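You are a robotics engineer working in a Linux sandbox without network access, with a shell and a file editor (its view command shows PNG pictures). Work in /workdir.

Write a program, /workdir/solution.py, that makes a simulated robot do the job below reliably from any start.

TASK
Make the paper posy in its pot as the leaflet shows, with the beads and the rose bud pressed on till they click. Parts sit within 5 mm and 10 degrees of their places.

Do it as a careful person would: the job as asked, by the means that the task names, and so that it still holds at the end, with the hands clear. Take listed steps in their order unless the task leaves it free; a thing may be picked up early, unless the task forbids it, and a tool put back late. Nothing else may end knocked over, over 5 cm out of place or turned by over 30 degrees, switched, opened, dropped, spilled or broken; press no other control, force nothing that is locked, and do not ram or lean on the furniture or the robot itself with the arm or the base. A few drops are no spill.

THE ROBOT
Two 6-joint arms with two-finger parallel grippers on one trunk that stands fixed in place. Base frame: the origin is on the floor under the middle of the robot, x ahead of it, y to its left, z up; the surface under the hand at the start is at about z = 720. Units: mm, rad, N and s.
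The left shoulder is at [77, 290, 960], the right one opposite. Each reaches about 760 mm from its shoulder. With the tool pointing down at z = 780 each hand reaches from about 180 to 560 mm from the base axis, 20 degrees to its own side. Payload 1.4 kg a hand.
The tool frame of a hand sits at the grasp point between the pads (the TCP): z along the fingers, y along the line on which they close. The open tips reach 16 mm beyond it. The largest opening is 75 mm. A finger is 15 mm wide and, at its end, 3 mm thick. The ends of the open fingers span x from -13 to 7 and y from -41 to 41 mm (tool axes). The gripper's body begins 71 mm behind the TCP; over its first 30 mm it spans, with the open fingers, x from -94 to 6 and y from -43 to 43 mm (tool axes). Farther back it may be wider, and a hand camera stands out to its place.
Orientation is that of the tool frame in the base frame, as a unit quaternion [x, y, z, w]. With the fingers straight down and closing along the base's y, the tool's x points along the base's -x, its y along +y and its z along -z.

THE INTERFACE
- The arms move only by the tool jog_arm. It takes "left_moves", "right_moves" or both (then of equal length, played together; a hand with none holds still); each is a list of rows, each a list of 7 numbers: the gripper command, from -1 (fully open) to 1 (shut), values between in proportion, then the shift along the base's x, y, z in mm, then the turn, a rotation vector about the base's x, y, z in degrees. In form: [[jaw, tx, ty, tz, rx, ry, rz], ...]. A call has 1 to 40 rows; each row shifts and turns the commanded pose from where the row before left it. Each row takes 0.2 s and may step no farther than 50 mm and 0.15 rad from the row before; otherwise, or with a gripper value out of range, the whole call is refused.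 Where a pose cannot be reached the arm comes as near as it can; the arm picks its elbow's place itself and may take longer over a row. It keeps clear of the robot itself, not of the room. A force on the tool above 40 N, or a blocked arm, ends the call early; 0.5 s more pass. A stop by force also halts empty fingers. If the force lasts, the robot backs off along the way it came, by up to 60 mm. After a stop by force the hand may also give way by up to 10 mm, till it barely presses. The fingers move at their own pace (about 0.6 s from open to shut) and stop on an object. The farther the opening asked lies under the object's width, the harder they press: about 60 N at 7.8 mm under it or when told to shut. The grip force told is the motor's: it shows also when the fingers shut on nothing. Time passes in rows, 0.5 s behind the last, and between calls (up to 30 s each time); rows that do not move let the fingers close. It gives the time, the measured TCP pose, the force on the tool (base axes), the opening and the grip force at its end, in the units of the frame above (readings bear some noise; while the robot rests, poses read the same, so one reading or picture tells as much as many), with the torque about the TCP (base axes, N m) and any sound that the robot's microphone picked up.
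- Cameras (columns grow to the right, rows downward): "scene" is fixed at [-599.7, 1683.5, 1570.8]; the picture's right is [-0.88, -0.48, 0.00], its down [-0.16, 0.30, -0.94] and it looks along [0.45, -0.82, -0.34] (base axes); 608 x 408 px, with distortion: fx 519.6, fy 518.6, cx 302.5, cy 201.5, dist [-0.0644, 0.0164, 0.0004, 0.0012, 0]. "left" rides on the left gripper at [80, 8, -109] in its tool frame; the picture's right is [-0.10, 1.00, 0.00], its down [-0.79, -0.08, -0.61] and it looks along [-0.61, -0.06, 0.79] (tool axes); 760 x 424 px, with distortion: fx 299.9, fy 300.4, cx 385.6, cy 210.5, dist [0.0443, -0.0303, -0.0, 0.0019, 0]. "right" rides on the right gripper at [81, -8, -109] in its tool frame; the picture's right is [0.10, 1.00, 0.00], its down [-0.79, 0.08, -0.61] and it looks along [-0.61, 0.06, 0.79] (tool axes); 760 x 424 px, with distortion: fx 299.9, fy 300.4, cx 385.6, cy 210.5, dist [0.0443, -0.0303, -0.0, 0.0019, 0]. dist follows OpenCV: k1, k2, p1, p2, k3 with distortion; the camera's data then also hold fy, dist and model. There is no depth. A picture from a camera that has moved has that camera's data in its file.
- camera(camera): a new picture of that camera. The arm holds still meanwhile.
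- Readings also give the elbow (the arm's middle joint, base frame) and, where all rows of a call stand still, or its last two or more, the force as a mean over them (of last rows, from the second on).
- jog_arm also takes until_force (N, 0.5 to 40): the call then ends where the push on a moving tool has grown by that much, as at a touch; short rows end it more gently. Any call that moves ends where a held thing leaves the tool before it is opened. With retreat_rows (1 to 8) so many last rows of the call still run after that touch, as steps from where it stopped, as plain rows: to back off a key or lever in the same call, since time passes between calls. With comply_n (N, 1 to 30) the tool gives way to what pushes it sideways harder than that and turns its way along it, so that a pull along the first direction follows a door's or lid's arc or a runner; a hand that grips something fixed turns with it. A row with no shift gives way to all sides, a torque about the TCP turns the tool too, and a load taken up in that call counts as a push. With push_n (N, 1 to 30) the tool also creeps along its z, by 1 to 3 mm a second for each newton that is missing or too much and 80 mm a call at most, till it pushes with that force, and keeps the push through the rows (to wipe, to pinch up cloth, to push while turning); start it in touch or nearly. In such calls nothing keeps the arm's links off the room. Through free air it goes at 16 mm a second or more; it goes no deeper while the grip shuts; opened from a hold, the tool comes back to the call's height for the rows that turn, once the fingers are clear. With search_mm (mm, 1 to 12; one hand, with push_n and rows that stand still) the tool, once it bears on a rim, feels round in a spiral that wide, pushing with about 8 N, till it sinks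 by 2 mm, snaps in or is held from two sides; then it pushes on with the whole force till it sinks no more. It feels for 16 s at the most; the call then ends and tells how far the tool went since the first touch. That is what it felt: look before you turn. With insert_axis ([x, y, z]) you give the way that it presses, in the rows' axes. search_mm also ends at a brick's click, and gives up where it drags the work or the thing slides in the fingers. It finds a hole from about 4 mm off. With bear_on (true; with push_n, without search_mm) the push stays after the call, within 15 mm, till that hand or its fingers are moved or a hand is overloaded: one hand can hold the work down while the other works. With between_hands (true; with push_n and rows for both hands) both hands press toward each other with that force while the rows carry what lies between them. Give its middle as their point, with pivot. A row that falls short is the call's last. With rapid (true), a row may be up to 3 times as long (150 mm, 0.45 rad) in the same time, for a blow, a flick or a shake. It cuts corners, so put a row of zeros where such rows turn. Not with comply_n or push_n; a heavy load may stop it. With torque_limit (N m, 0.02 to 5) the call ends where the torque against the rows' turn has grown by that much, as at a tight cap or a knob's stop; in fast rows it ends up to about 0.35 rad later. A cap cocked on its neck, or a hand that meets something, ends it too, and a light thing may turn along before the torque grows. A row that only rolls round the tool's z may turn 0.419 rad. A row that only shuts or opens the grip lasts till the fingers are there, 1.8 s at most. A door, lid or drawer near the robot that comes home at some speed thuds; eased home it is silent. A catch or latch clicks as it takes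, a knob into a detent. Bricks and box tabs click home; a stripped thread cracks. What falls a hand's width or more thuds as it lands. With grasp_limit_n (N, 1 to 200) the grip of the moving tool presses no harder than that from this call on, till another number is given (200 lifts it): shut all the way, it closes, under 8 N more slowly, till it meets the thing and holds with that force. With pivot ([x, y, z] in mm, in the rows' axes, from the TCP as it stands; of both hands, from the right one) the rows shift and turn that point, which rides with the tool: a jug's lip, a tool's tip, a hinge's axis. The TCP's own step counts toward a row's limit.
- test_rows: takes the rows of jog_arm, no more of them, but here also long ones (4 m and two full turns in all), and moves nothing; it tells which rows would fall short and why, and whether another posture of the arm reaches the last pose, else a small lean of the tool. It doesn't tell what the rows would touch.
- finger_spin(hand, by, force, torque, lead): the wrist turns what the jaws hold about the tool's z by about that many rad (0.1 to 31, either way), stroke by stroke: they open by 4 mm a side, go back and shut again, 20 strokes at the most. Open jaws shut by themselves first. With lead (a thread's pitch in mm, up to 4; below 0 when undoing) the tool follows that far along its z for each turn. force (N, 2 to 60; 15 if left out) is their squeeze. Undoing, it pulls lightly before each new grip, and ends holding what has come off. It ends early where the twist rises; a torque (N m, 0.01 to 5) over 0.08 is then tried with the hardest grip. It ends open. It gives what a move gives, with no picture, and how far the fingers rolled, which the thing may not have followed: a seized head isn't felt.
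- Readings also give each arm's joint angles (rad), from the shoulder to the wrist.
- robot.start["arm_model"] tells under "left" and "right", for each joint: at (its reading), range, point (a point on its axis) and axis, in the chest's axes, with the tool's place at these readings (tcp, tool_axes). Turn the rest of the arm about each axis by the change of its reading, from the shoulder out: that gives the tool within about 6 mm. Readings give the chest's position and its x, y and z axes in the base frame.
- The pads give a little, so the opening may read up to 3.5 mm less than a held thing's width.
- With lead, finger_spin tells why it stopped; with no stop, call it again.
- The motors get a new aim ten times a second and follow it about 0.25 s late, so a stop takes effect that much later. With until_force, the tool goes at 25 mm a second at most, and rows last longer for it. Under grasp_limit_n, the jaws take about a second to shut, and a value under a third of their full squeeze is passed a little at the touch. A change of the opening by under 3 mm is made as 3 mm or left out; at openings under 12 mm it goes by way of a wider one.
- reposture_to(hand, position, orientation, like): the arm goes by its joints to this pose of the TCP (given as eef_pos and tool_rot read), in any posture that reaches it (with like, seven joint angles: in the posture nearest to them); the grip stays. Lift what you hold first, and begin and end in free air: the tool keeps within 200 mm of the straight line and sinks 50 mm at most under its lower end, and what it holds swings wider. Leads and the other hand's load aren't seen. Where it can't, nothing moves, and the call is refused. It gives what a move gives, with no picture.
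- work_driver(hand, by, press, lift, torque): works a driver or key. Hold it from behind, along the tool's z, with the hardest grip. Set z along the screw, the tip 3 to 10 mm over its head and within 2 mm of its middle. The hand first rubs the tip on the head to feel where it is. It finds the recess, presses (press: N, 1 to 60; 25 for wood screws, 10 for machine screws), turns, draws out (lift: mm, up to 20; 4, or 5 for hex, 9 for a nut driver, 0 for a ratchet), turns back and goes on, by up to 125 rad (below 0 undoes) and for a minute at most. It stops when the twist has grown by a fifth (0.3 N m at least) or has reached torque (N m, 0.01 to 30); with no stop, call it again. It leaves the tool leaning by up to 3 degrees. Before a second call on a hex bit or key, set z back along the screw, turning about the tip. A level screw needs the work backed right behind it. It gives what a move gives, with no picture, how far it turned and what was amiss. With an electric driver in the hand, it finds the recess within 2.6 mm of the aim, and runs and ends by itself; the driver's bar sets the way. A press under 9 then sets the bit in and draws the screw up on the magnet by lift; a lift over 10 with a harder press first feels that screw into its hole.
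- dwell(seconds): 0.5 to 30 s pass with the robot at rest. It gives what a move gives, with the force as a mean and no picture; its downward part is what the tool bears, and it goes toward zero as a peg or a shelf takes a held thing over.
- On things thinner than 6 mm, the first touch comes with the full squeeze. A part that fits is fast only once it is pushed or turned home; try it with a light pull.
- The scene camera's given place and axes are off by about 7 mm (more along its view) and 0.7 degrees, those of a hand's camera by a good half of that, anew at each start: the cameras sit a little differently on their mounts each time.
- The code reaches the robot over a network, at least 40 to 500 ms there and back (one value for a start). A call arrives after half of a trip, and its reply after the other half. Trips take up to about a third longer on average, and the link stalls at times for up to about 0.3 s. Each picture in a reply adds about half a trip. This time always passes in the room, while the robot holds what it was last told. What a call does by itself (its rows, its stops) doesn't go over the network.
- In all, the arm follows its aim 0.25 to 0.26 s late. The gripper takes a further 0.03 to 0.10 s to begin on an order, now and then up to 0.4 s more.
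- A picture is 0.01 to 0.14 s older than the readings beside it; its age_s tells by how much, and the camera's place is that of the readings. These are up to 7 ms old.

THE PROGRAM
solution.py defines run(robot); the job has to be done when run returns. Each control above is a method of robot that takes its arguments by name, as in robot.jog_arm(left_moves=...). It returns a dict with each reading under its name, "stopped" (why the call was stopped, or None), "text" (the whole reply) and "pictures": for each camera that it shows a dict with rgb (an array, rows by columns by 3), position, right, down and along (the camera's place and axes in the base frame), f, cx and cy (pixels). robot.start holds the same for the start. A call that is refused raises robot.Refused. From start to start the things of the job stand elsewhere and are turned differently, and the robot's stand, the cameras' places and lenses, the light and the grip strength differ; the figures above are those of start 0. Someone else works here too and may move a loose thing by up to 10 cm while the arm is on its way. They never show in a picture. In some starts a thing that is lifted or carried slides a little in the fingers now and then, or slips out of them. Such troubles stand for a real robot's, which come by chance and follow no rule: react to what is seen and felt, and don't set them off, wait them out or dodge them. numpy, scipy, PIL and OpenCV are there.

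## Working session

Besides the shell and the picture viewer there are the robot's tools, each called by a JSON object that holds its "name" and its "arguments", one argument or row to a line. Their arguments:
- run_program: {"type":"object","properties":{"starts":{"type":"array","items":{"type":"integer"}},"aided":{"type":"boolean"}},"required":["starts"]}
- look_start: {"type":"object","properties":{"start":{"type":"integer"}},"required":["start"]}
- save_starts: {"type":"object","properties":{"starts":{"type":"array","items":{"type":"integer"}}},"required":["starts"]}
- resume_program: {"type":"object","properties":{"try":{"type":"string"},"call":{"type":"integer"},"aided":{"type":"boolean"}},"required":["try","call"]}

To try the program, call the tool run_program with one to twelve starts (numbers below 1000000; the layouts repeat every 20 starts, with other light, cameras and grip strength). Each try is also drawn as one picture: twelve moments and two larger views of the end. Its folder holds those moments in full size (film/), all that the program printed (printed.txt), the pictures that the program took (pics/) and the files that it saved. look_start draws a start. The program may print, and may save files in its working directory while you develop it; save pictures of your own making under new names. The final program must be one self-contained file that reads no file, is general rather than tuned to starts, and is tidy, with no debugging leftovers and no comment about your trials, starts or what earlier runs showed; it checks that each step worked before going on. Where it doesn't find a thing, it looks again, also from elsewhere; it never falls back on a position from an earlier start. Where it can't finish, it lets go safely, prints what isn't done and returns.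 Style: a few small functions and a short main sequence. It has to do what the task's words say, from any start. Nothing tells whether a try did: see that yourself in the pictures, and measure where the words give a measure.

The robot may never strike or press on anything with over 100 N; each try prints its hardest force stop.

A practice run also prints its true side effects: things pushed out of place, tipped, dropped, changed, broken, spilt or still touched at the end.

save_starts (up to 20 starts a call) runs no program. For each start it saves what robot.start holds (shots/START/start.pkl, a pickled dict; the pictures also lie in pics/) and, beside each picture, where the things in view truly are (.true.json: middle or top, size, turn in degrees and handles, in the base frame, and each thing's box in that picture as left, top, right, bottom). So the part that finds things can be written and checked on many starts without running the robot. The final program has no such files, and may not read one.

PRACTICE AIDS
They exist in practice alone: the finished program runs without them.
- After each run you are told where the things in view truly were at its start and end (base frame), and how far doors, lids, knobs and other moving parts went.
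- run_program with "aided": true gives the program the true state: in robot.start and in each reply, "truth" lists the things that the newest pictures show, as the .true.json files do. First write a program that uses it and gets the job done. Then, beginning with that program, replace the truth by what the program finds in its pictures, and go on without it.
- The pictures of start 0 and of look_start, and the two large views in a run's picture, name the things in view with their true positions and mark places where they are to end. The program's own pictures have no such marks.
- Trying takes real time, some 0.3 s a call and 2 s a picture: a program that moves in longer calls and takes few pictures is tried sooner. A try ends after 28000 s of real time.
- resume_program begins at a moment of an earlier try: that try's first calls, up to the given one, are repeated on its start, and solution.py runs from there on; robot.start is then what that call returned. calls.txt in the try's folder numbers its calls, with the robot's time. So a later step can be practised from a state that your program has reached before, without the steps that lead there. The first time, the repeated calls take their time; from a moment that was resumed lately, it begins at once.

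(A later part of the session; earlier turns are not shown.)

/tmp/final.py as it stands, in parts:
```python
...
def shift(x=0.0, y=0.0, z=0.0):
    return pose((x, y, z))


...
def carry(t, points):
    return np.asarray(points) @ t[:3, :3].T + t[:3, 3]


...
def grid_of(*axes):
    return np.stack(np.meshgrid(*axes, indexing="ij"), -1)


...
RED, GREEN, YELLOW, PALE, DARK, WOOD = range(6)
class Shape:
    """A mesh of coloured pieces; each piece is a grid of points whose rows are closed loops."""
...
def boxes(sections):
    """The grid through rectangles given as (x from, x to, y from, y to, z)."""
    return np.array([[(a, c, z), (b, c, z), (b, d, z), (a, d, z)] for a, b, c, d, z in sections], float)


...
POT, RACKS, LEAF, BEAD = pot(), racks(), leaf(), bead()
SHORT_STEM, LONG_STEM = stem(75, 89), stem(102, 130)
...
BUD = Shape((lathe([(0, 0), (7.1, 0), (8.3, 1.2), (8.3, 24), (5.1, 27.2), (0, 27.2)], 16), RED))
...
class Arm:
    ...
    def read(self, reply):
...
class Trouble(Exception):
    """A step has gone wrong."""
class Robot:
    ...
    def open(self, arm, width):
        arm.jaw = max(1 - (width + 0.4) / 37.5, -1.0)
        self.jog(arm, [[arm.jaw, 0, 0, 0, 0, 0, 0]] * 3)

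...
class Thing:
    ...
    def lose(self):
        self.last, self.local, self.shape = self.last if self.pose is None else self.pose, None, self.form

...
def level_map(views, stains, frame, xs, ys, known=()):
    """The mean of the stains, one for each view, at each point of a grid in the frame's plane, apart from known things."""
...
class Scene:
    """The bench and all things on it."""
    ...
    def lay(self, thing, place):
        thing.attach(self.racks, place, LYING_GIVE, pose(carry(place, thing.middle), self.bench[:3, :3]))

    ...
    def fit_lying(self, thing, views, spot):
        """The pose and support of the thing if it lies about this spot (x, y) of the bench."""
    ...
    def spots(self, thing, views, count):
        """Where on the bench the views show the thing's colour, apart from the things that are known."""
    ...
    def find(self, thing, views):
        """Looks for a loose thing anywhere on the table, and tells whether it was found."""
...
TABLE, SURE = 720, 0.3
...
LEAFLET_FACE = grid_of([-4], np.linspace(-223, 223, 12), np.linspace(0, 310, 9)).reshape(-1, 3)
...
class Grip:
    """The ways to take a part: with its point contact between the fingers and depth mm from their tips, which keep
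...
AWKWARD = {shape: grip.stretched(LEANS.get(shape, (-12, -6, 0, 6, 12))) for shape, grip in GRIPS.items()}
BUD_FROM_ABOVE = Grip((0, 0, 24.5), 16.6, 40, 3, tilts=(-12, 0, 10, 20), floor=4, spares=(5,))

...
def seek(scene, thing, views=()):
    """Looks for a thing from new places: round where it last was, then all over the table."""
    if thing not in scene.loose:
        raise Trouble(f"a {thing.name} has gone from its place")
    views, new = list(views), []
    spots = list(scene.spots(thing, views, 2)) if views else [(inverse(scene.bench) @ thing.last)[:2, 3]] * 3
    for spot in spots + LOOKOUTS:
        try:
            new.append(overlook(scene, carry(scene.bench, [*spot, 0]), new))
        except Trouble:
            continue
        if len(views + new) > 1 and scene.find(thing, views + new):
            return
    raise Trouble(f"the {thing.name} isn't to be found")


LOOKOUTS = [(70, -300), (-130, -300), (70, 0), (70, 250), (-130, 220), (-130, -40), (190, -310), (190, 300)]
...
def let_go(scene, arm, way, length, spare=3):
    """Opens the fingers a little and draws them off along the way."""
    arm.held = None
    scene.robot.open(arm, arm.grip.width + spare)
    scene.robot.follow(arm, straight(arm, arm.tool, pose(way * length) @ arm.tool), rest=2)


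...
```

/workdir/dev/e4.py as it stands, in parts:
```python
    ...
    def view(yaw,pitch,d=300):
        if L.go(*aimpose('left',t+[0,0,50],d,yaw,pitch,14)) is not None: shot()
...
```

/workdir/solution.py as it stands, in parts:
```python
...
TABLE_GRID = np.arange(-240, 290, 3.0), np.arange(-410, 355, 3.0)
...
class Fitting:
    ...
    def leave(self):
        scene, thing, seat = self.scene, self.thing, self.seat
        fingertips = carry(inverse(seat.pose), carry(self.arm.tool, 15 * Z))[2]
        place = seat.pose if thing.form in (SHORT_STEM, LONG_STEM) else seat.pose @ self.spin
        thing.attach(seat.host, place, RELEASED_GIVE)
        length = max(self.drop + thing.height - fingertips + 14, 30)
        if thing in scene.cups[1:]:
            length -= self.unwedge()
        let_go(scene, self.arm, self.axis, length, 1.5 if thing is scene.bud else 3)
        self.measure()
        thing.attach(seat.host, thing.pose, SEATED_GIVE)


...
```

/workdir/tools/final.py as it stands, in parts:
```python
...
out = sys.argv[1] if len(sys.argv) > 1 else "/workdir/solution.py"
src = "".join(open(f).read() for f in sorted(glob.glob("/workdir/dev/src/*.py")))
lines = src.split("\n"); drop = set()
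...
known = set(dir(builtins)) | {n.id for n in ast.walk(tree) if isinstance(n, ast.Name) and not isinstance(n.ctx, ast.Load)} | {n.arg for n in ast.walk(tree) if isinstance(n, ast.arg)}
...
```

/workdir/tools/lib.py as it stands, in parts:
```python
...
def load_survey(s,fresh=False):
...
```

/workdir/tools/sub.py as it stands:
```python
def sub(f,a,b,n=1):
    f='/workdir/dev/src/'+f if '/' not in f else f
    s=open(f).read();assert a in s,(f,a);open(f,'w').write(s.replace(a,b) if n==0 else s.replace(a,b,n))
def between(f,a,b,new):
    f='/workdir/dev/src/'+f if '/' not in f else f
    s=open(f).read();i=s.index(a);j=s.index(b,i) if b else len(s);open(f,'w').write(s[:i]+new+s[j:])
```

```bash
cd /workdir; sed -n 1180,1292p solution.py | cut -c1-170; grep -n "^def racks" -A10 solution.py | cut -c1-170; sed -n 1045,1060p solution.py; sed -n 2243,2335p solution.py | cut -c1-160; ls dev/*.pkl tools
```

```text
    def fit_lying(self, thing, views, spot):
        """The pose and support of the thing if it lies about this spot (x, y) of the bench."""
        def place(x):
            return self.bench @ shift(*(spot + x[:2]), x[2]) @ turn(Z * x[3]) @ thing.rest

        def screens(view):
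            return self.screens(view, centre, thing.radius, [thing])

        centre = carry(place(np.zeros(4)), thing.middle)
        sightings = [(thing.shape, view, place, screens(view)) for view in best_views(views, centre, 6, screens)]
        if not sightings:
            return None, 0.0
        sigma = [8, 8, 0.5, 3]
        fit = max((Fit(sightings[:3], sigma, (7, 4, 2), [0, 0, 0, angle * DEG]) for angle in thing.turns), key=Fit.support)
        if 0.4 * SURE < fit.support() < 1.3 * SURE:
            fit = max((Fit(sightings[:3], sigma, (7, 4, 2), [x, y, 0, angle * DEG]) for angle in thing.turns
                       for x, y in ((0, 0), (9, 0), (-9, 0), (0, 9), (0, -9))), key=Fit.support)
        fit = Fit(sightings, sigma, (3, 1.5), fit.x)
        if thing is self.bud and sum(band_shade(place(fit.x), view) for _, view, _, _ in sightings) > 0:
            fit = Fit(sightings, sigma, (3, 1.5), fit.x + [0, 0, 0, np.pi])
        return place(fit.x), fit.support()

    def spots(self, thing, views, count):
        """Where on the bench the views show the thing's colour, apart from the things that are known."""
        height = 62 if thing is self.pot else carry(thing.rest, thing.middle)[2]
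        known = [carry(other.pose, other.shape.corners) for other in self.placed([thing, self.racks])]
        known += [*carry(self.bench, RACKS.corners).reshape(2, -1, 3), carry(self.leaflet, LEAFLET_FACE)]
        stains = [view.detail if thing.colour == PALE else view.maps[thing.colour] for view in views]
        scores = level_map(views, stains, self.bench @ shift(z=height), *TABLE_GRID, known)
        blur = thing.radius / (5.5 if thing.colour == PALE else 9)
        scores = cv2.GaussianBlur(scores, (0, 0), blur, borderType=cv2.BORDER_CONSTANT)
        return grid_of(*TABLE_GRID)[tuple(peaks(scores, 9, count).T)]

    def guess_posy(self, views):
        """The pose of the pot that best suits its green and that of the leaves and stems in it."""
        pot = self.pot
        with self.imagined():
            self.lay(pot, np.eye(4))
            points = np.concatenate([carry(thing.pose, thing.form.skin) for thing in pot.family()
                                     if thing.form in (POT, LEAF, SHORT_STEM, LONG_STEM)])
        points = points[points[:, 2] > 62][::9]
        layers, greens = np.int32(points[:, 2] / 8), [view.maps[GREEN] for view in views]
        maps = {k: np.pad(level_map(views, greens, self.bench @ shift(z=8 * k + 4), *TABLE_GRID), 50) for k in set(layers)}
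        guesses, (rows, columns) = [], map(len, TABLE_GRID)
        for angle in range(-180, 180, 5):
            attitude = inverse(self.bench)[:3, :3] @ (pot.last @ about(Z, angle))[:3, :3]
            cells = np.int32((points @ attitude.T)[:, :2] / 3 + 50.5)
            scores = sum(maps[k][i:i + rows, j:j + columns] for k, (i, j) in zip(layers, cells))
            spot = grid_of(*TABLE_GRID).reshape(-1, 2)[scores.argmax()]
            guesses.append((scores.max() * (1 - abs(angle) / 2000), self.bench @ pose((*spot, 0), attitude)))
        return max(guesses, key=lambda guess: guess[0])[1]

    def find_posy(self, views):
        """Looks for the pot with parts in it, first where it last was, and tells whether it was found."""
        pot, guess = self.pot, self.guess_posy(views)
        for place, scale in ((pot.last, 1), (guess, 1), (guess, 2.5), (pot.last, 2.5)):
            self.lay(pot, place)
            chosen = best_views(views, pot.centre, 4)
            support = self.search(pot, chosen, scale * SHIFTS, 0.4) if chosen else 0
            if support > 0.85 * SURE:
                return True
        pot.local = None
        return False

    def find(self, thing, views):
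        """Looks for a loose thing anywhere on the table, and tells whether it was found."""
        place, support = None, 0.0
        thing.lose()
        if thing is self.pot and thing.family()[1:]:
            return self.find_posy(views)
        for spot in self.spots(thing, views, 7):
            place, support = max((place, support), self.fit_lying(thing, views, spot), key=lambda fit: fit[1])
            if support > 1.5 * SURE and thing.colour != RED:
                break
        if support > SURE:
            self.lay(thing, place)
        return support > SURE

    def level(self, views):
        """Sets the height and the tilt of the bench by the parts that lie on it."""
        things = [thing for thing in self.placed() if thing in self.loose]
        for thing in things:
            thing.give = np.array([3, 3, 3, 0, 0, 6]) * IN_DEGREES
            self.refine([thing], best_views(views, thing.centre, 8), (3, 2, 1.5))
        feet = np.array([(thing.local @ inverse(thing.rest))[:3, 3] for thing in things] + [(0, -200, 0), (0, 200, 0)])
        terms, weight = np.c_[np.ones(len(feet)), feet[:, :2]], np.ones(len(feet))
        for _ in range(5):
            plane = np.linalg.lstsq(terms * weight[:, None], feet[:, 2] * weight, rcond=None)[0]
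            weight = 1 / np.hypot(1, (terms @ plane - feet[:, 2]) / 0.7)
        self.bench = self.racks.local = self.bench @ shift(z=plane[0]) @ turn([plane[2], -plane[1], 0])
        for thing, foot in zip(things, feet):
            self.lay(thing, self.bench @ shift(z=-foot[2]) @ thing.local)

    def refine(self, things, views, spans=(5, 3, 2, 1.5)):
        """Fits the things to the views, as far as they give. Notes which ones are in sight, and returns each one's support."""
        for thing in things:
            thing.straighten()
        gives = np.concatenate([thing.give for thing in things] + [[view.give] * 3 for view in views])
        free = gives > 0

        def spread(x):
            full = np.zeros(len(gives))
            full[free] = x
            return full

        def local(thing, x):
            return thing.hinge @ displace(spread(x)[6 * things.index(thing):][:6]) @ inverse(thing.hinge) @ thing.local

        parents = {thing: thing.parent.pose for thing in things}

        def place(thing, x):
            return (place(thing.parent, x) if thing.parent in things else parents[thing]) @ local(thing, x)

187:def racks():
188-    return Shape(*[(boxes([(-a, a, y - 95, y + 95, 0), (-a, a, y - 95, y + 95, 27.2), (0, 0, y, y, 27.2)]), WOOD)
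189-                   for a, y in ((18.1, -200), (20.1, 200))])
190-
191-
192-FINGER = np.array([(-5.9, 5.8, 0.2, 3, 14.9), (-28, 5.8, 0.8, 7.6, -10.6), (-43.6, 6, 2, 14.2, -27.5),
193-                   (-61.5, 6.2, 3.7, 20.7, -43.6), (-90, 7, 3.7, 24, -48), (-90, 7, 3.7, 24, -62)])
194-
195-
196-@functools.lru_cache(None)
197-def gripper(opening):
def level_map(views, stains, frame, xs, ys, known=()):
    """The mean of the stains, one for each view, at each point of a grid in the frame's plane, apart from known things."""
    points = carry(frame, grid_of(xs, ys, [0.0])[:, :, 0])
    total, weight = 0, 0.5
    for view, stain in zip(views, stains):
        pixels, free = view.project(points), view.free.copy()
        for corners in known:
            outline = view.project(corners[view.depth(corners) > 30])
            if len(outline) > 2:
                hull = np.int32(cv2.convexHull(np.float32(outline)))
                cv2.polylines(cv2.fillConvexPoly(free, hull, 0), [hull], True, 0, 4)
        value, free = np.moveaxis(sample([stain, free], pixels), -1, 0)
        seen = free * view.holds(pixels) * (view.depth(points) > 60) * (300 / np.linalg.norm(points - view.eye, axis=2)) ** 2
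        total, weight = total + value * seen / 255, weight + seen
    return total / weight


def suspect_seat(scene, thing):
    """A part that has left the fingers right over its seat is looked for there first."""
    for seat in (seat for things, seats in scene.steps if thing in things for seat in seats if seat.host.pose is not None):
        x, y, height = (inverse(seat.pose) @ thing.last)[:3, 3]
        if np.hypot(x, y) < 5 and -5 < height < seat.entry + 5:
            thing.attach(seat.host, seat.nearest_goal(0, thing.last), RELEASED_GIVE).doubts = 1


def find_lost(scene, things):
    for thing in [*scene.loose, *things]:
        if thing.pose is None and isinstance(thing.parent, Arm):
            suspect_seat(scene, thing)
        if thing.pose is None:
            seek(scene, thing)


def persist(scene, thing, action):
    """Repeats an action on a thing till it tells that its work is done, finding first what is lost."""
    deadline = scene.robot.time + PATIENCE
    for _ in range(TRIES):
        find_lost(scene, [thing])
        if attempt(scene, action):
            return
        if scene.robot.time > deadline:
            break
    raise Trouble(f"the {thing.name} can't be brought to its place")


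TRIES, PATIENCE = 12, 620


def make_room(scene, thing):
    """Moves a part that lies where the posy is to stand or would be shut in by it; tells whether it is clear."""
    spot = scene.pot_place[:3, 3]
    if np.linalg.norm((thing.centre - spot)[:2]) > POSY_RADIUS - 20 and thing.parent is scene.racks:
        return True
    relay(scene, thing)
    return False


def pot_stands_right(scene):
    twists = [twist_between(scene.pot.pose, scene.pot_place @ about(Z, angle)) / IN_DEGREES for angle in (0, 120, 240)]
    return min(map(np.linalg.norm, twists)) < 15 and scene.pot.parent is scene.racks


def turn_pot(scene, thing, seat):
    """Stands the pot at its place, turned so that the part can be brought to this seat."""
    goals = []
    for angle in (0, 120, 240):
        with scene.imagined():
            scene.lay(scene.pot, scene.pot_place @ about(Z, angle))
            goals.append((merit_of(plan_fit(scene, thing, seat)), scene.pot.pose))
    best = max(merit for merit, _ in goals)
    goals = np.array([goal for merit, goal in goals if merit > min(best - 1, FAIR)])
    plan = plan_move(scene, scene.pot, goals, grip=easiest_grip(scene, scene.pot)[0])
    if plan is None and isinstance(thing.parent, Arm):
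        put_back(scene, thing.parent)
    else:
        shift_to(scene, scene.pot, plan)


def seated(thing, seat):
    if thing.parent is not seat.host or thing.pose is None or thing.doubts:
        return False
    aside, height, lean = seat.offset(thing)
    return aside < 3 and abs(height) < 3 and lean < 8 and seat.clicked == seat.clicks


def bring_nearer(scene, thing, seat):
    """Fits a part that is on the table or in a hand, or does what has to come before that."""
    plan = plan_fit(scene, thing, seat)
    if thing in scene.leaves and (merit_of(plan) < FAIR or not pot_stands_right(scene)):
        turn_pot(scene, thing, seat)
    elif thing in scene.loose and merit_of(plan) < min(10, merit_of(onward := plan_free_fit(scene, thing, seat)) - 3):
        relay(scene, thing, onward)
    elif plan is not None:
        fit_on(scene, thing, seat, plan)
    elif isinstance(thing.parent, Arm):
        put_back(scene, thing.parent)
    else:
        turn_pot(scene, thing, seat)


def seat_part(scene, thing, seat):
    """Does the next thing that brings the part to its seat, and tells whether it is there."""
    if thing.doubts and not isinstance(thing.parent, Arm):
        look_again(scene, thing)
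    elif thing.doubts > 1:
        empty_hand(scene, thing.parent)
    elif thing.parent is seat.host:
        bring_home(scene, thing, seat)
    else:
tools:
__pycache__
anch.py
b_shapes_old.py
ba.py
build.sh
c_vision_old.py
dry.py
dry2.py
dryall.sh
ends.py
final.py
findcheck.py
fitm.py
fits.py
fric.py
full.py
geo.py
kba.py
kincheck.py
lib.py
plancheck.py
sf.py
sheet.py
show.py
strip_pics.py
sub.py
sum.sh
survey.py
tr.pyls: cannot access 'dev/*.pkl': No such file or directory
```

```bash
cd /workdir; export OMP_NUM_THREADS=1 OPENBLAS_NUM_THREADS=1; python - <<'E'
import sys, glob
sys.path.insert(0,'tools')
from sub import sub
def S(a,b):
    fs=[f for f in glob.glob('dev/src/*.py') if a in open(f).read()]
    assert len(fs)==1,(a,fs)
    sub(fs[0],a,b)
S('''    def fit_lying(self, thing, views, spot):
        """The pose and support of the thing if it lies about this spot (x, y) of the bench."""
        def place(x):
            return self.bench @ shift(*(spot + x[:2]), x[2]) @''','''    def fit_lying(self, thing, views, spot, level=0):
        """The pose and support of the thing if it lies about this spot (x, y) of the bench, at this level over it."""
        def place(x):
            return self.bench @ shift(*(spot + x[:2]), level + x[2]) @''')
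S('''    def spots(self, thing, views, count):''','''    def spots(self, thing, views, count, on_racks=False):''')
S('''        known += [*carry(self.bench, RACKS.corners).reshape(2, -1, 3), carry(self.leaflet, LEAFLET_FACE)]
        stains = [view.detail if thing.colour == PALE else view.maps[thing.colour] for view in views]
        scores = level_map(views, stains, self.bench @ shift(z=height), *TABLE_GRID, known)
        blur = thing.radius / (5.5 if thing.colour == PALE else 9)
        scores = cv2.GaussianBlur(scores, (0, 0), blur, borderType=cv2.BORDER_CONSTANT)
''','''        known += [] if on_racks else list(carry(self.bench, RACKS.corners).reshape(2, -1, 3))
        known.append(carry(self.leaflet, LEAFLET_FACE))
        stains = [view.detail if thing.colour == PALE else view.maps[thing.colour] for view in views]
        scores = level_map(views, stains, self.bench @ shift(z=height + RACK_TOP * on_racks), *TABLE_GRID, known)
        blur = thing.radius / (5.5 if thing.colour == PALE else 9)
        scores = cv2.GaussianBlur(scores, (0, 0), blur, borderType=cv2.BORDER_CONSTANT)
        if on_racks:
            scores = scores * (abs(abs(grid_of(*TABLE_GRID)) - (0, 200)) < (24, 99)).all(axis=-1)
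''')
S('''    def level(self, views):''','''    def find_on_racks(self, thing, views):
        """Looks for a part that may have fallen onto one of the racks, and tells whether it was found."""
        if thing is self.pot or thing.form is BEAD:
            return False
        fits = [self.fit_lying(thing, views, spot, RACK_TOP) for spot in self.spots(thing, views, 3, on_racks=True)]
        place, support = max(fits, key=lambda fit: fit[1], default=(None, 0))
        if support > 1.15 * SURE:
            self.lay(thing, place)
        return thing.pose is not None

    def level(self, views):''')
S('''        if len(views + new) > 1 and scene.find(thing, views + new):
            return
''','''        if len(views + new) > 1 and scene.find(thing, views + new):
            return
        if len(new) > 2 and scene.find_on_racks(thing, views + new):
            return
''')
S('''def racks():
    return Shape(*[(boxes([(-a, a, y - 95, y + 95, 0), (-a, a, y - 95, y + 95, 27.2), (0, 0, y, y, 27.2)]), WOOD)''','''RACK_TOP = 27.2


def racks():
    return Shape(*[(boxes([(-a, a, y - 95, y + 95, 0), (-a, a, y - 95, y + 95, RACK_TOP), (0, 0, y, y, RACK_TOP)]), WOOD)''')
S('''        let_go(scene, self.arm, self.axis, length, 1.5 if thing is scene.bud else 3)''','''        let_go(scene, self.arm, self.axis, length, RELEASE_SPARES.get(thing.form, 3))''')
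S('''BUD_FROM_ABOVE = Grip(''','''RELEASE_SPARES = {LEAF: 11, SHORT_STEM: 7, LONG_STEM: 7, BUD: 1.5}
BUD_FROM_ABOVE = Grip(''')
E
python tools/final.py; diff solution.py dev/saved/final_038.py | grep -c '^[<>]'; cat tools/findcheck.py | head -50; sed -n 1,30p tools/dry.py; grep -n "^def peaks" -A4 solution.py; grep -n "^SURE\|TABLE_GRID =" solution.py
```

```text
undefined: ['RACK_TOP']
unused defs: ['find_on_racks']
unused attrs: []
unused globals: []
2418 lines; longest 128 ; over 130: []
25
exec(open('/workdir/tools/lib.py').read())
msg=[]
def note(*a): msg.append(f'{a[0][:5]} {a[-1]:.2f}')
for s in map(int,sys.argv[1:]):
    robot,views=load_survey(s);t=time.time();msg.clear()
    sc=Scene(robot,views,robot.points);print("leaflet",(inverse(sc.bench)@sc.leaflet)[:2,3])
    for th in sc.loose: sc.find(th,views)
    T=truth(s);ls=[x for x in T if x['name']=='long stem'][0];org=np.array([ls['centre'][0],ls['centre'][1]-125,720])
    tb=np.array([np.array(x['centre'])-org for x in T]);errs=[]
    for th in sc.loose:
        if th.pose is None: errs.append('MISS');continue
        c=carry(inverse(sc.bench),th.centre);e=np.linalg.norm(tb[:,:2]-c[:2],axis=1).min();errs.append(f'{e:.1f}' if e<20 else '-')
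    print(s,round(time.time()-t),' '.join(msg),'\n    ',' '.join(errs),flush=True)
    pickle.dump((sc.bench,[th.pose for th in sc.things]),open(f'/workdir/data/scene{s}.pkl','wb'))
# dry run of the whole job without pictures: dry.py [-v] starts (surveyed scenes) or run:call checkpoints
exec(open('/workdir/tools/lib.py').read())
exec(open("/workdir/dev/debug.py").read().split("def make_posy")[1].split("def run")[0].join(["def make_posy",""]))
VERB='-v' in sys.argv;LOGS=[];ROWS=[0];TRIES=4
def note(*a):
    s=' '.join(str(np.round(x,1) if isinstance(x,(float,np.floating,np.ndarray)) else x) for x in a)
    if s.startswith(('=====','TROUBLE')):
        LOGS.append(s)
        if VERB: print(s,round(time.process_time()),flush=True)
def _follow(self,arm,path,rest=1):
    if (arm.slack(np.array(path))<0).any(): raise Trouble("can't reach that far")
    arm.play=0;arm.motors=arm.motors_for(path[-1]);ROWS[0]+=len(path)+rest+3
    for _ in range(3): arm.motors=arm.motors+path[-1]-arm.joints
Robot.follow=_follow;Robot.jog=lambda *a,**k:None;Robot.look=lambda *a:None
def _open(self,arm,w): arm.opening=w;arm.jaw=0
Robot.open=_open
_take=take
def take(scene,thing,plan):
    Robot.shut=lambda self,arm,f:setattr(arm,'opening',plan.grip.width*(0.83 if plan.grip.soft and thing.form is not CALYX else 1)-0.5)
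    _take(scene,thing,plan);Robot.shut=lambda self,arm,f:setattr(arm,'opening',0)
Robot.shut=lambda self,arm,f:setattr(arm,'opening',0)
def confirm(*a): pass
Fitting.measure=lambda *a:None
def sight(*a): pass
def seek(sc,t,v=()): sc.lay(t,t.last)
def check_pot(*a): pass
def check_bud(*a): pass
def check_neighbours(*a): pass
def press(robot,arm,tool,axis): robot.follow(arm,[arm.reach(tool)]);robot.clicks+=1
for s in [a for a in sys.argv[1:] if a!='-v']:
1062:def peaks(scores, apart, count):
1063-    tops = np.argwhere((scores == cv2.dilate(scores, np.ones((apart, apart)))) & (scores > 0.05))
1064-    return tops[np.argsort(-scores[tuple(tops.T)])][:count]
1065-
1066-
1355:TABLE_GRID = np.arange(-240, 290, 3.0), np.arange(-410, 355, 3.0)Traceback (most recent call last):
  File "<stdin>", line 41, in <module>
  File "<stdin>", line 6, in S
AssertionError: ('        if len(views + new) > 1 and scene.find(thing, views + new):\n            return\n', [])
```

```bash
cd /workdir; export OMP_NUM_THREADS=1 OPENBLAS_NUM_THREADS=1; grep -n "^def seek" -A17 dev/src/*.py | cut -d- -f3- ; python - <<'E'
import sys, glob, re
sys.path.insert(0,'tools')
from sub import sub
def S(a,b):
    fs=[f for f in glob.glob('dev/src/*.py') if a in open(f).read()]
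    assert len(fs)==1,(a,fs)
    sub(fs[0],a,b)
S('''    raise Trouble(f"the {thing.name} isn't to be found")''','''        if len(new) > 2 and scene.find_on_racks(thing, views + new):
            return
    raise Trouble(f"the {thing.name} isn't to be found")''')
S('''def racks():
    return Shape(*[(boxes([(-a, a, y - 95, y + 95, 0), (-a, a, y - 95, y + 95, 27.2), (0, 0, y, y, 27.2)]), WOOD)''','''RACK_TOP = 27.2


def racks():
    return Shape(*[(boxes([(-a, a, y - 95, y + 95, 0), (-a, a, y - 95, y + 95, RACK_TOP), (0, 0, y, y, RACK_TOP)]), WOOD)''')
S('''        let_go(scene, self.arm, self.axis, length, 1.5 if thing is scene.bud else 3)''','''        let_go(scene, self.arm, self.axis, length, RELEASE_SPARES.get(thing.form, 3))''')
S('''BUD_FROM_ABOVE = Grip(''','''RELEASE_SPARES = {LEAF: 11, SHORT_STEM: 7, LONG_STEM: 7, BUD: 1.5}
BUD_FROM_ABOVE = Grip(''')
E
python tools/final.py; diff dev/saved/final_038.py solution.py | grep '^>' | cut -c1-140; cat > /tmp/t.py <<'E'
exec(open('/workdir/tools/lib.py').read())
def note(*a): pass
for s in (0,5,9,2):
    robot,views=load_survey(s)
    sc=Scene(robot,views,robot.points)
    for th in sc.loose: sc.find(th,views)
    out=[]
    for th in sc.loose[1:]:
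        if th.pose is None: continue
        p=th.pose; th.lose(); t=time.time()
        fits=[sc.fit_lying(th,views,spot,RACK_TOP)[1] for spot in sc.spots(th,views,3,on_racks=True)]
        out.append((th.name[:6],round(max(fits,default=0),2),sc.find_on_racks(th,views)))
        sc.lay(th,p)
    print(s,SURE,out,flush=True)
E
timeout 250 python /tmp/t.py & timeout 250 python tools/dry.py 9; wait
```

```text
dev/src/i_work.py:67:def seek(scene, thing, views=()):
    """Looks for a thing from new places: round where it last was, then all over the table."""
    if thing not in scene.loose:
        raise Trouble(f"a {thing.name} has gone from its place")
    views, new = list(views), []
    spots = list(scene.spots(thing, views, 2)) if views else [(inverse(scene.bench) @ thing.last)[:2, 3]] * 3
    for spot in spots + LOOKOUTS:
        try:
            new.append(overlook(scene, carry(scene.bench, [*spot, 0]), new))
        except Trouble:
            continue
        if len(views + new) > 1 and scene.find(thing, views + new):
            shot("found", scene, new[-2:], [thing], thing.centre)
            return
    raise Trouble(f"the {thing.name} isn't to be found")


LOOKOUTS = [(70, -300), (-130, -300), (70, 0), (70, 250), (-130, 220), (-130, -40), (190, -310), (190, 300)]
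undefined: []
unused defs: []
unused attrs: []
unused globals: []
2424 lines; longest 128 ; over 130: []
> RACK_TOP = 27.2
> 
> 
>     return Shape(*[(boxes([(-a, a, y - 95, y + 95, 0), (-a, a, y - 95, y + 95, RACK_TOP), (0, 0, y, y, RACK_TOP)]), WOOD)
>     def fit_lying(self, thing, views, spot, level=0):
>         """The pose and support of the thing if it lies about this spot (x, y) of the bench, at this level over it."""
>             return self.bench @ shift(*(spot + x[:2]), level + x[2]) @ turn(Z * x[3]) @ thing.rest
>     def spots(self, thing, views, count, on_racks=False):
>         known += [] if on_racks else list(carry(self.bench, RACKS.corners).reshape(2, -1, 3))
>         known.append(carry(self.leaflet, LEAFLET_FACE))
>         scores = level_map(views, stains, self.bench @ shift(z=height + RACK_TOP * on_racks), *TABLE_GRID, known)
>         if on_racks:
>             scores = scores * (abs(abs(grid_of(*TABLE_GRID)) - (0, 200)) < (24, 99)).all(axis=-1)
>     def find_on_racks(self, thing, views):
>         """Looks for a part that may have fallen onto one of the racks, and tells whether it was found."""
>         if thing is self.pot or thing.form is BEAD:
>             return False
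>         fits = [self.fit_lying(thing, views, spot, RACK_TOP) for spot in self.spots(thing, views, 3, on_racks=True)]
>         place, support = max(fits, key=lambda fit: fit[1], default=(None, 0))
>         if support > 1.15 * SURE:
>             self.lay(thing, place)
>         return thing.pose is not None
> 
> RELEASE_SPARES = {LEAF: 11, SHORT_STEM: 7, LONG_STEM: 7, BUD: 1.5}
>         if len(new) > 2 and scene.find_on_racks(thing, views + new):
>             return
>         let_go(scene, self.arm, self.axis, length, RELEASE_SPARES.get(thing.form, 3))
0 0.3 [('large ', 0, False), ('middle', 0, False), ('small ', 0, False), ('bud', 0, False), ('calyx', 0, False), ('star f', np.float64(0.13), False), ('star f', np.float64(0.16), False), ('star f', np.float64(0.13), False), ('bead', 0, False), ('bead', 0, False), ('bead', 0, False)]
5 0.3 [('large ', 0, False), ('middle', 0, False), ('small ', 0, False), ('bud', 0, False), ('calyx', 0, False), ('star f', np.float64(0.14), False), ('star f', np.float64(0.14), False), ('star f', np.float64(0.14), False), ('bead', np.float64(0.17), False), ('bead', 0, False), ('bead', 0, False)]
9 0.3 [('large ', 0, False), ('middle', np.float64(0.13), False), ('small ', 0, False), ('bud', 0, False), ('calyx', 0, False), ('star f', np.float64(0.13), False), ('star f', np.float64(0.13), False), ('star f', np.float64(0.13), False), ('bead', 0, False), ('bead', 0, False), ('bead', 0, False)]
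2 0.3 [('large ', 0, False), ('middle', 0, False), ('small ', 0, False), ('bud', 0, False), ('calyx', 0, False), ('star f', np.float64(0.15), False), ('star f', np.float64(0.15), False), ('star f', np.float64(0.15), False), ('bead', 0, False), ('bead', 0, False), ('bead', 0, False)]
9 DONE cpu 60 rows s 896 moves 4 low [] []
```

```bash
cd /workdir; python -m py_compile solution.py && cp solution.py dev/saved/final_042.py && cp -r dev/src dev/saved/src_042
```

```text
(no output)
```

{"name": "run_program", "arguments": {
  "starts": [120,78,81,83,84,97]
}}

```text
start 120: the program ran to its end; ended at 1450 s after 693 calls; force stops 0; side effects: none; picture: runs/042_start120/film.png
truly, at the start (base frame, mm): posy pot middle [518.0, -77.0, 763.0], turned 86.0 degrees; paper leaf middle [489.0, -257.0, 782.0], turned 0.0 degrees; paper leaf middle [489.0, -323.0, 782.0], turned 0.0 degrees; paper leaf middle [489.0, -389.0, 782.0], turned 0.0 degrees; short stem middle [490.0, 152.0, 770.0], turned -90.0 degrees; star flower middle [358.0, -331.0, 728.0], turned 110.0 degrees; short stem middle [490.0, 102.0, 770.0], turned -90.0 degrees; star flower middle [328.0, -483.0, 728.0], turned 117.0 degrees; short stem middle [490.0, 52.0, 770.0], turned -90.0 degrees; star flower middle [477.0, -464.0, 728.0], turned 164.0 degrees; long stem middle [490.0, 2.0, 791.0], turned -90.0 degrees; rose calyx middle [613.0, 180.0, 725.0], turned 120.0 degrees; large petal cup middle [365.0, -86.0, 733.0], turned -58.0 degrees; middle petal cup middle [346.0, 134.0, 733.0], turned -97.0 degrees; small petal cup middle [524.0, -186.0, 732.0], turned 71.0 degrees; yellow bead middle [382.0, -198.0, 727.0], turned 45.0 degrees
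truly, at the end (base frame, mm): posy pot middle [380.0, -61.0, 763.0], turned 7.0 degrees; paper leaf middle [436.0, -20.0, 821.0], turned -143.0 degrees; paper leaf middle [318.0, -32.0, 821.0], turned 157.0 degrees; paper leaf middle [389.0, -130.0, 821.0], turned -83.0 degrees; star flower middle [432.0, -83.0, 858.0], turned 34.0 degrees; short stem middle [376.0, -23.0, 823.0], turned 84.0 degrees; star flower middle [375.0, -5.0, 858.0], turned -143.0 degrees; star flower middle [336.0, -95.0, 858.0], turned 97.0 degrees; long stem middle [490.0, 2.0, 791.0], turned -90.0 degrees; rose calyx middle [613.0, 180.0, 725.0], turned 120.0 degrees; large petal cup middle [407.0, -263.0, 733.0], turned -107.0 degrees; middle petal cup middle [346.0, 134.0, 733.0], turned -97.0 degrees; small petal cup middle [524.0, -186.0, 732.0], turned 71.0 degrees; yellow bead middle [433.0, -83.0, 862.0], turned -121.0 degrees; orange scrapbook page middle [348.0, 292.0, 797.0], turned 180.0 degrees; purple scrapbook page middle [390.0, 292.0, 797.0], turned -180.0 degrees
At 749 s: the right arm was stopped: stopped in row 10 (right hand): the held thing left the tool; the commanded pose is now the measured one.
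At 1126 s: the bead isn't where it should be.
At 1205 s: the stem isn't where it should be.
At 1248 s: the stem isn't where it should be.
At 1290 s: the stem isn't where it should be.
At 1332 s: the stem isn't where it should be.
At 1375 s: the stem isn't where it should be.
At 1417 s: the stem isn't where it should be.
Stopped: the stem can't be brought to its place.
Not in place: stem, calyx, large cup, middle cup, small cup, bud.

start 78: the program ran to its end; ended at 1649 s after 846 calls; force stops 0; side effects: none; picture: runs/042_start78/film.png
truly, at the start (base frame, mm): posy pot middle [573.0, -106.0, 763.0], turned -178.0 degrees; paper leaf middle [539.0, -257.0, 782.0], turned 0.0 degrees; paper leaf middle [539.0, -323.0, 782.0], turned 0.0 degrees; paper leaf middle [539.0, -389.0, 782.0], turned 0.0 degrees; short stem middle [540.0, 152.0, 770.0], turned -90.0 degrees; star flower middle [477.0, -414.0, 728.0], turned -145.0 degrees; short stem middle [540.0, 102.0, 770.0], turned -90.0 degrees; star flower middle [352.0, -453.0, 728.0], turned 91.0 degrees; short stem middle [540.0, 52.0, 770.0], turned -90.0 degrees; star flower middle [635.0, -434.0, 728.0], turned -33.0 degrees; long stem middle [540.0, 2.0, 791.0], turned -90.0 degrees; rose calyx middle [434.0, 97.0, 725.0], turned -52.0 degrees; large petal cup middle [400.0, -1.0, 733.0], turned 33.0 degrees; middle petal cup middle [434.0, -228.0, 733.0], turned -118.0 degrees; small petal cup middle [426.0, -163.0, 732.0], turned 129.0 degrees; yellow bead middle [468.0, -36.0, 727.0], turned -87.0 degrees
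truly, at the end (base frame, mm): posy pot middle [398.0, -37.0, 763.0], turned -111.0 degrees; paper leaf middle [333.0, -12.0, 821.0], turned -21.0 degrees; paper leaf middle [410.0, -105.0, 821.0], turned 99.0 degrees; paper leaf middle [452.0, 6.0, 821.0], turned 39.0 degrees; short stem middle [367.0, -61.0, 823.0], turned 151.0 degrees; star flower middle [450.0, -57.0, 858.0], turned -70.0 degrees; short stem middle [392.0, 1.0, 823.0], turned 146.0 degrees; star flower middle [353.0, -71.0, 858.0], turned 12.0 degrees; short stem middle [434.0, -51.0, 823.0], turned -106.0 degrees; star flower middle [389.0, 18.0, 858.0], turned 43.0 degrees; long stem middle [397.0, -37.0, 848.0], turned 7.0 degrees; rose calyx middle [399.0, -36.0, 890.0], turned 23.0 degrees; large petal cup middle [398.0, -37.0, 902.0], turned 69.0 degrees; middle petal cup middle [397.0, -37.0, 906.0], turned -85.0 degrees; small petal cup middle [398.0, -37.0, 909.0], turned 67.0 degrees; yellow bead middle [451.0, -57.0, 862.0], turned 111.0 degrees
At 918 s: the left arm was stopped: out of reach.
The posy is finished.

start 81: the program ran to its end; ended at 1855 s after 810 calls; force stops 0; side effects: none; picture: runs/042_start81/film.png
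truly, at the start (base frame, mm): posy pot middle [503.0, -161.0, 763.0], turned -106.0 degrees; paper leaf middle [489.0, -257.0, 782.0], turned 0.0 degrees; paper leaf middle [489.0, -323.0, 782.0], turned 0.0 degrees; paper leaf middle [489.0, -389.0, 782.0], turned 0.0 degrees; short stem middle [490.0, 152.0, 770.0], turned -90.0 degrees; star flower middle [582.0, -470.0, 728.0], turned 18.0 degrees; short stem middle [490.0, 102.0, 770.0], turned -90.0 degrees; star flower middle [413.0, -474.0, 728.0], turned -55.0 degrees; short stem middle [490.0, 52.0, 770.0], turned -90.0 degrees; star flower middle [322.0, -341.0, 728.0], turned 169.0 degrees; long stem middle [490.0, 2.0, 791.0], turned -90.0 degrees; rose calyx middle [311.0, -73.0, 725.0], turned 13.0 degrees; large petal cup middle [349.0, 65.0, 733.0], turned -153.0 degrees; middle petal cup middle [303.0, 167.0, 733.0], turned -138.0 degrees; small petal cup middle [430.0, -260.0, 732.0], turned 157.0 degrees; yellow bead middle [321.0, -169.0, 727.0], turned 144.0 degrees
truly, at the end (base frame, mm): posy pot middle [386.0, -68.0, 763.0], turned 7.0 degrees; paper leaf middle [395.0, -137.0, 821.0], turned 97.0 degrees; paper leaf middle [441.0, -28.0, 821.0], turned 37.0 degrees; paper leaf middle [323.0, -40.0, 821.0], turned -23.0 degrees; short stem middle [381.0, -30.0, 823.0], turned 10.0 degrees; star flower middle [380.0, -13.0, 858.0], turned 99.0 degrees; short stem middle [354.0, -92.0, 823.0], turned 170.0 degrees; star flower middle [438.0, -90.0, 858.0], turned 37.0 degrees; short stem middle [421.0, -84.0, 823.0], turned -108.0 degrees; star flower middle [340.0, -102.0, 858.0], turned 31.0 degrees; long stem middle [384.0, -69.0, 848.0], turned -112.0 degrees; rose calyx middle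 [384.0, -67.0, 890.0], turned 75.0 degrees; large petal cup middle [383.0, -69.0, 902.0], turned 167.0 degrees; middle petal cup middle [383.0, -69.0, 906.0], turned -24.0 degrees; small petal cup middle [383.0, -69.0, 910.0], turned -142.0 degrees; yellow bead middle [340.0, -102.0, 862.0], turned -101.0 degrees
At 192 s: the right arm was stopped: out of reach.
At 1441 s: the large cup isn't where it should be.
The posy is finished.

start 83: the program ran to its end; ended at 321 s after 121 calls; force stops 0; side effects: none; picture: runs/042_start83/film.png
truly, at the start (base frame, mm): posy pot middle [503.0, -136.0, 763.0], turned -101.0 degrees; paper leaf middle [489.0, -307.0, 782.0], turned 0.0 degrees; paper leaf middle [489.0, -373.0, 782.0], turned 0.0 degrees; paper leaf middle [489.0, -439.0, 782.0], turned 0.0 degrees; short stem middle [490.0, 102.0, 770.0], turned -90.0 degrees; star flower middle [461.0, -523.0, 728.0], turned -81.0 degrees; short stem middle [490.0, 52.0, 770.0], turned -90.0 degrees; star flower middle [319.0, -465.0, 728.0], turned -162.0 degrees; short stem middle [490.0, 2.0, 770.0], turned -90.0 degrees; star flower middle [331.0, -340.0, 728.0], turned 175.0 degrees; long stem middle [490.0, -48.0, 791.0], turned -90.0 degrees; rose calyx middle [409.0, 77.0, 725.0], turned -33.0 degrees; large petal cup middle [425.0, -28.0, 733.0], turned 82.0 degrees; middle petal cup middle [539.0, 13.0, 733.0], turned -175.0 degrees; small petal cup middle [307.0, -115.0, 732.0], turned -109.0 degrees; yellow bead middle [362.0, -226.0, 727.0], turned 0.0 degrees
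truly, at the end (base frame, mm): posy pot middle [503.0, -136.0, 763.0], turned -101.0 degrees; paper leaf middle [489.0, -307.0, 782.0], turned 0.0 degrees; paper leaf middle [489.0, -373.0, 782.0], turned 0.0 degrees; paper leaf middle [489.0, -439.0, 782.0], turned 0.0 degrees; short stem middle [490.0, 102.0, 770.0], turned -90.0 degrees; star flower middle [461.0, -523.0, 728.0], turned -81.0 degrees; short stem middle [490.0, 52.0, 770.0], turned -90.0 degrees; star flower middle [319.0, -465.0, 728.0], turned -162.0 degrees; short stem middle [490.0, 2.0, 770.0], turned -90.0 degrees; star flower middle [331.0, -340.0, 728.0], turned 175.0 degrees; long stem middle [490.0, -48.0, 791.0], turned -90.0 degrees; rose calyx middle [409.0, 77.0, 725.0], turned -33.0 degrees; large petal cup middle [403.0, -447.0, 733.0], turned 36.0 degrees; middle petal cup middle [539.0, 13.0, 733.0], turned -175.0 degrees; small petal cup middle [424.0, -229.0, 734.0], turned -100.0 degrees; yellow bead middle [362.0, -226.0, 727.0], turned 0.0 degrees
At 205 s: the right arm was stopped: stopped in row 11 (right hand): the held thing left the tool; the commanded pose is now the measured one.
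Stopped: the small cup isn't to be found.
Not in place: leaf, leaf, leaf, stem, stem, stem, star flower, star flower, star flower, bead, bead, bead, stem, calyx, large cup, middle cup, small cup, bud.

start 84: the program ran to its end; ended at 2060 s after 931 calls; force stops 0; side effects: none; picture: runs/042_start84/film.png
truly, at the start (base frame, mm): posy pot middle [552.0, -202.0, 763.0], turned 107.0 degrees; paper leaf middle [539.0, -307.0, 782.0], turned 0.0 degrees; paper leaf middle [539.0, -373.0, 782.0], turned 0.0 degrees; paper leaf middle [539.0, -439.0, 782.0], turned 0.0 degrees; short stem middle [540.0, 102.0, 770.0], turned -90.0 degrees; star flower middle [659.0, -436.0, 728.0], turned 127.0 degrees; short stem middle [540.0, 52.0, 770.0], turned -90.0 degrees; star flower middle [436.0, -284.0, 728.0], turned 44.0 degrees; short stem middle [540.0, 2.0, 770.0], turned -90.0 degrees; star flower middle [425.0, -477.0, 728.0], turned -145.0 degrees; long stem middle [540.0, -48.0, 791.0], turned -90.0 degrees; rose calyx middle [694.0, 116.0, 725.0], turned 109.0 degrees; large petal cup middle [370.0, -96.0, 733.0], turned 37.0 degrees; middle petal cup middle [446.0, 52.0, 733.0], turned -99.0 degrees; small petal cup middle [393.0, -396.0, 732.0], turned 35.0 degrees; yellow bead middle [400.0, -31.0, 727.0], turned -83.0 degrees
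truly, at the end (base frame, mm): posy pot middle [398.0, -103.0, 763.0], turned 0.0 degrees; paper leaf middle [457.0, -68.0, 821.0], turned -150.0 degrees; paper leaf middle [339.0, -68.0, 821.0], turned 150.0 degrees; paper leaf middle [398.0, -172.0, 821.0], turned -90.0 degrees; short stem middle [365.0, -122.0, 823.0], turned 162.0 degrees; star flower middle [447.0, -131.0, 858.0], turned 151.0 degrees; short stem middle [398.0, -64.0, 823.0], turned 138.0 degrees; star flower middle [350.0, -131.0, 858.0], turned -23.0 degrees; short stem middle [432.0, -122.0, 823.0], turned -105.0 degrees; star flower middle [398.0, -47.0, 858.0], turned -98.0 degrees; long stem middle [398.0, -103.0, 848.0], turned -118.0 degrees; rose calyx middle [395.0, -103.0, 890.0], turned -164.0 degrees; large petal cup middle [398.0, -102.0, 902.0], turned 82.0 degrees; middle petal cup middle [398.0, -102.0, 906.0], turned 160.0 degrees; small petal cup middle [398.0, -103.0, 909.0], turned -31.0 degrees; yellow bead middle [349.0, -132.0, 862.0], turned 66.0 degrees
At 183 s: the middle cup isn't where it should be.
At 1877 s: the bud lies the other way round.
The posy is finished.

start 97: the program ran to its end; ended at 1853 s after 936 calls; force stops 0; side effects: none; picture: runs/042_start97/film.png
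truly, at the start (base frame, mm): posy pot middle [559.0, -60.0, 763.0], turned 157.0 degrees; paper leaf middle [539.0, -157.0, 782.0], turned 0.0 degrees; paper leaf middle [539.0, -223.0, 782.0], turned 0.0 degrees; paper leaf middle [539.0, -289.0, 782.0], turned 0.0 degrees; short stem middle [540.0, 252.0, 770.0], turned -90.0 degrees; star flower middle [391.0, 167.0, 728.0], turned -29.0 degrees; short stem middle [540.0, 202.0, 770.0], turned -90.0 degrees; star flower middle [630.0, -351.0, 728.0], turned -93.0 degrees; short stem middle [540.0, 152.0, 770.0], turned -90.0 degrees; star flower middle [341.0, -123.0, 728.0], turned 27.0 degrees; long stem middle [540.0, 102.0, 791.0], turned -90.0 degrees; rose calyx middle [625.0, 259.0, 725.0], turned 11.0 degrees; large petal cup middle [354.0, 257.0, 733.0], turned -171.0 degrees; middle petal cup middle [418.0, 13.0, 733.0], turned -169.0 degrees; small petal cup middle [595.0, -204.0, 732.0], turned 145.0 degrees; yellow bead middle [493.0, -189.0, 727.0], turned -41.0 degrees
truly, at the end (base frame, mm): posy pot middle [397.0, -105.0, 763.0], turned 1.0 degrees; paper leaf middle [397.0, -174.0, 821.0], turned -89.0 degrees; paper leaf middle [456.0, -70.0, 821.0], turned -149.0 degrees; paper leaf middle [337.0, -70.0, 821.0], turned 151.0 degrees; short stem middle [396.0, -66.0, 823.0], turned 141.0 degrees; star flower middle [396.0, -48.0, 858.0], turned 176.0 degrees; short stem middle [363.0, -124.0, 823.0], turned -166.0 degrees; star flower middle [446.0, -132.0, 858.0], turned -83.0 degrees; short stem middle [431.0, -124.0, 823.0], turned -118.0 degrees; star flower middle [348.0, -133.0, 858.0], turned -151.0 degrees; long stem middle [397.0, -104.0, 848.0], turned -173.0 degrees;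 rose calyx middle [399.0, -105.0, 890.0], turned -54.0 degrees; large petal cup middle [398.0, -103.0, 902.0], turned 127.0 degrees; middle petal cup middle [398.0, -103.0, 906.0], turned -41.0 degrees; small petal cup middle [398.0, -103.0, 910.0], turned 45.0 degrees; yellow bead middle [347.0, -134.0, 862.0], turned -72.0 degrees
At 183 s: the left arm was stopped: stopped in row 8 (left hand): the held thing left the tool; the commanded pose is now the measured one.
At 541 s: there is no place to look from.
The posy is finished.
```

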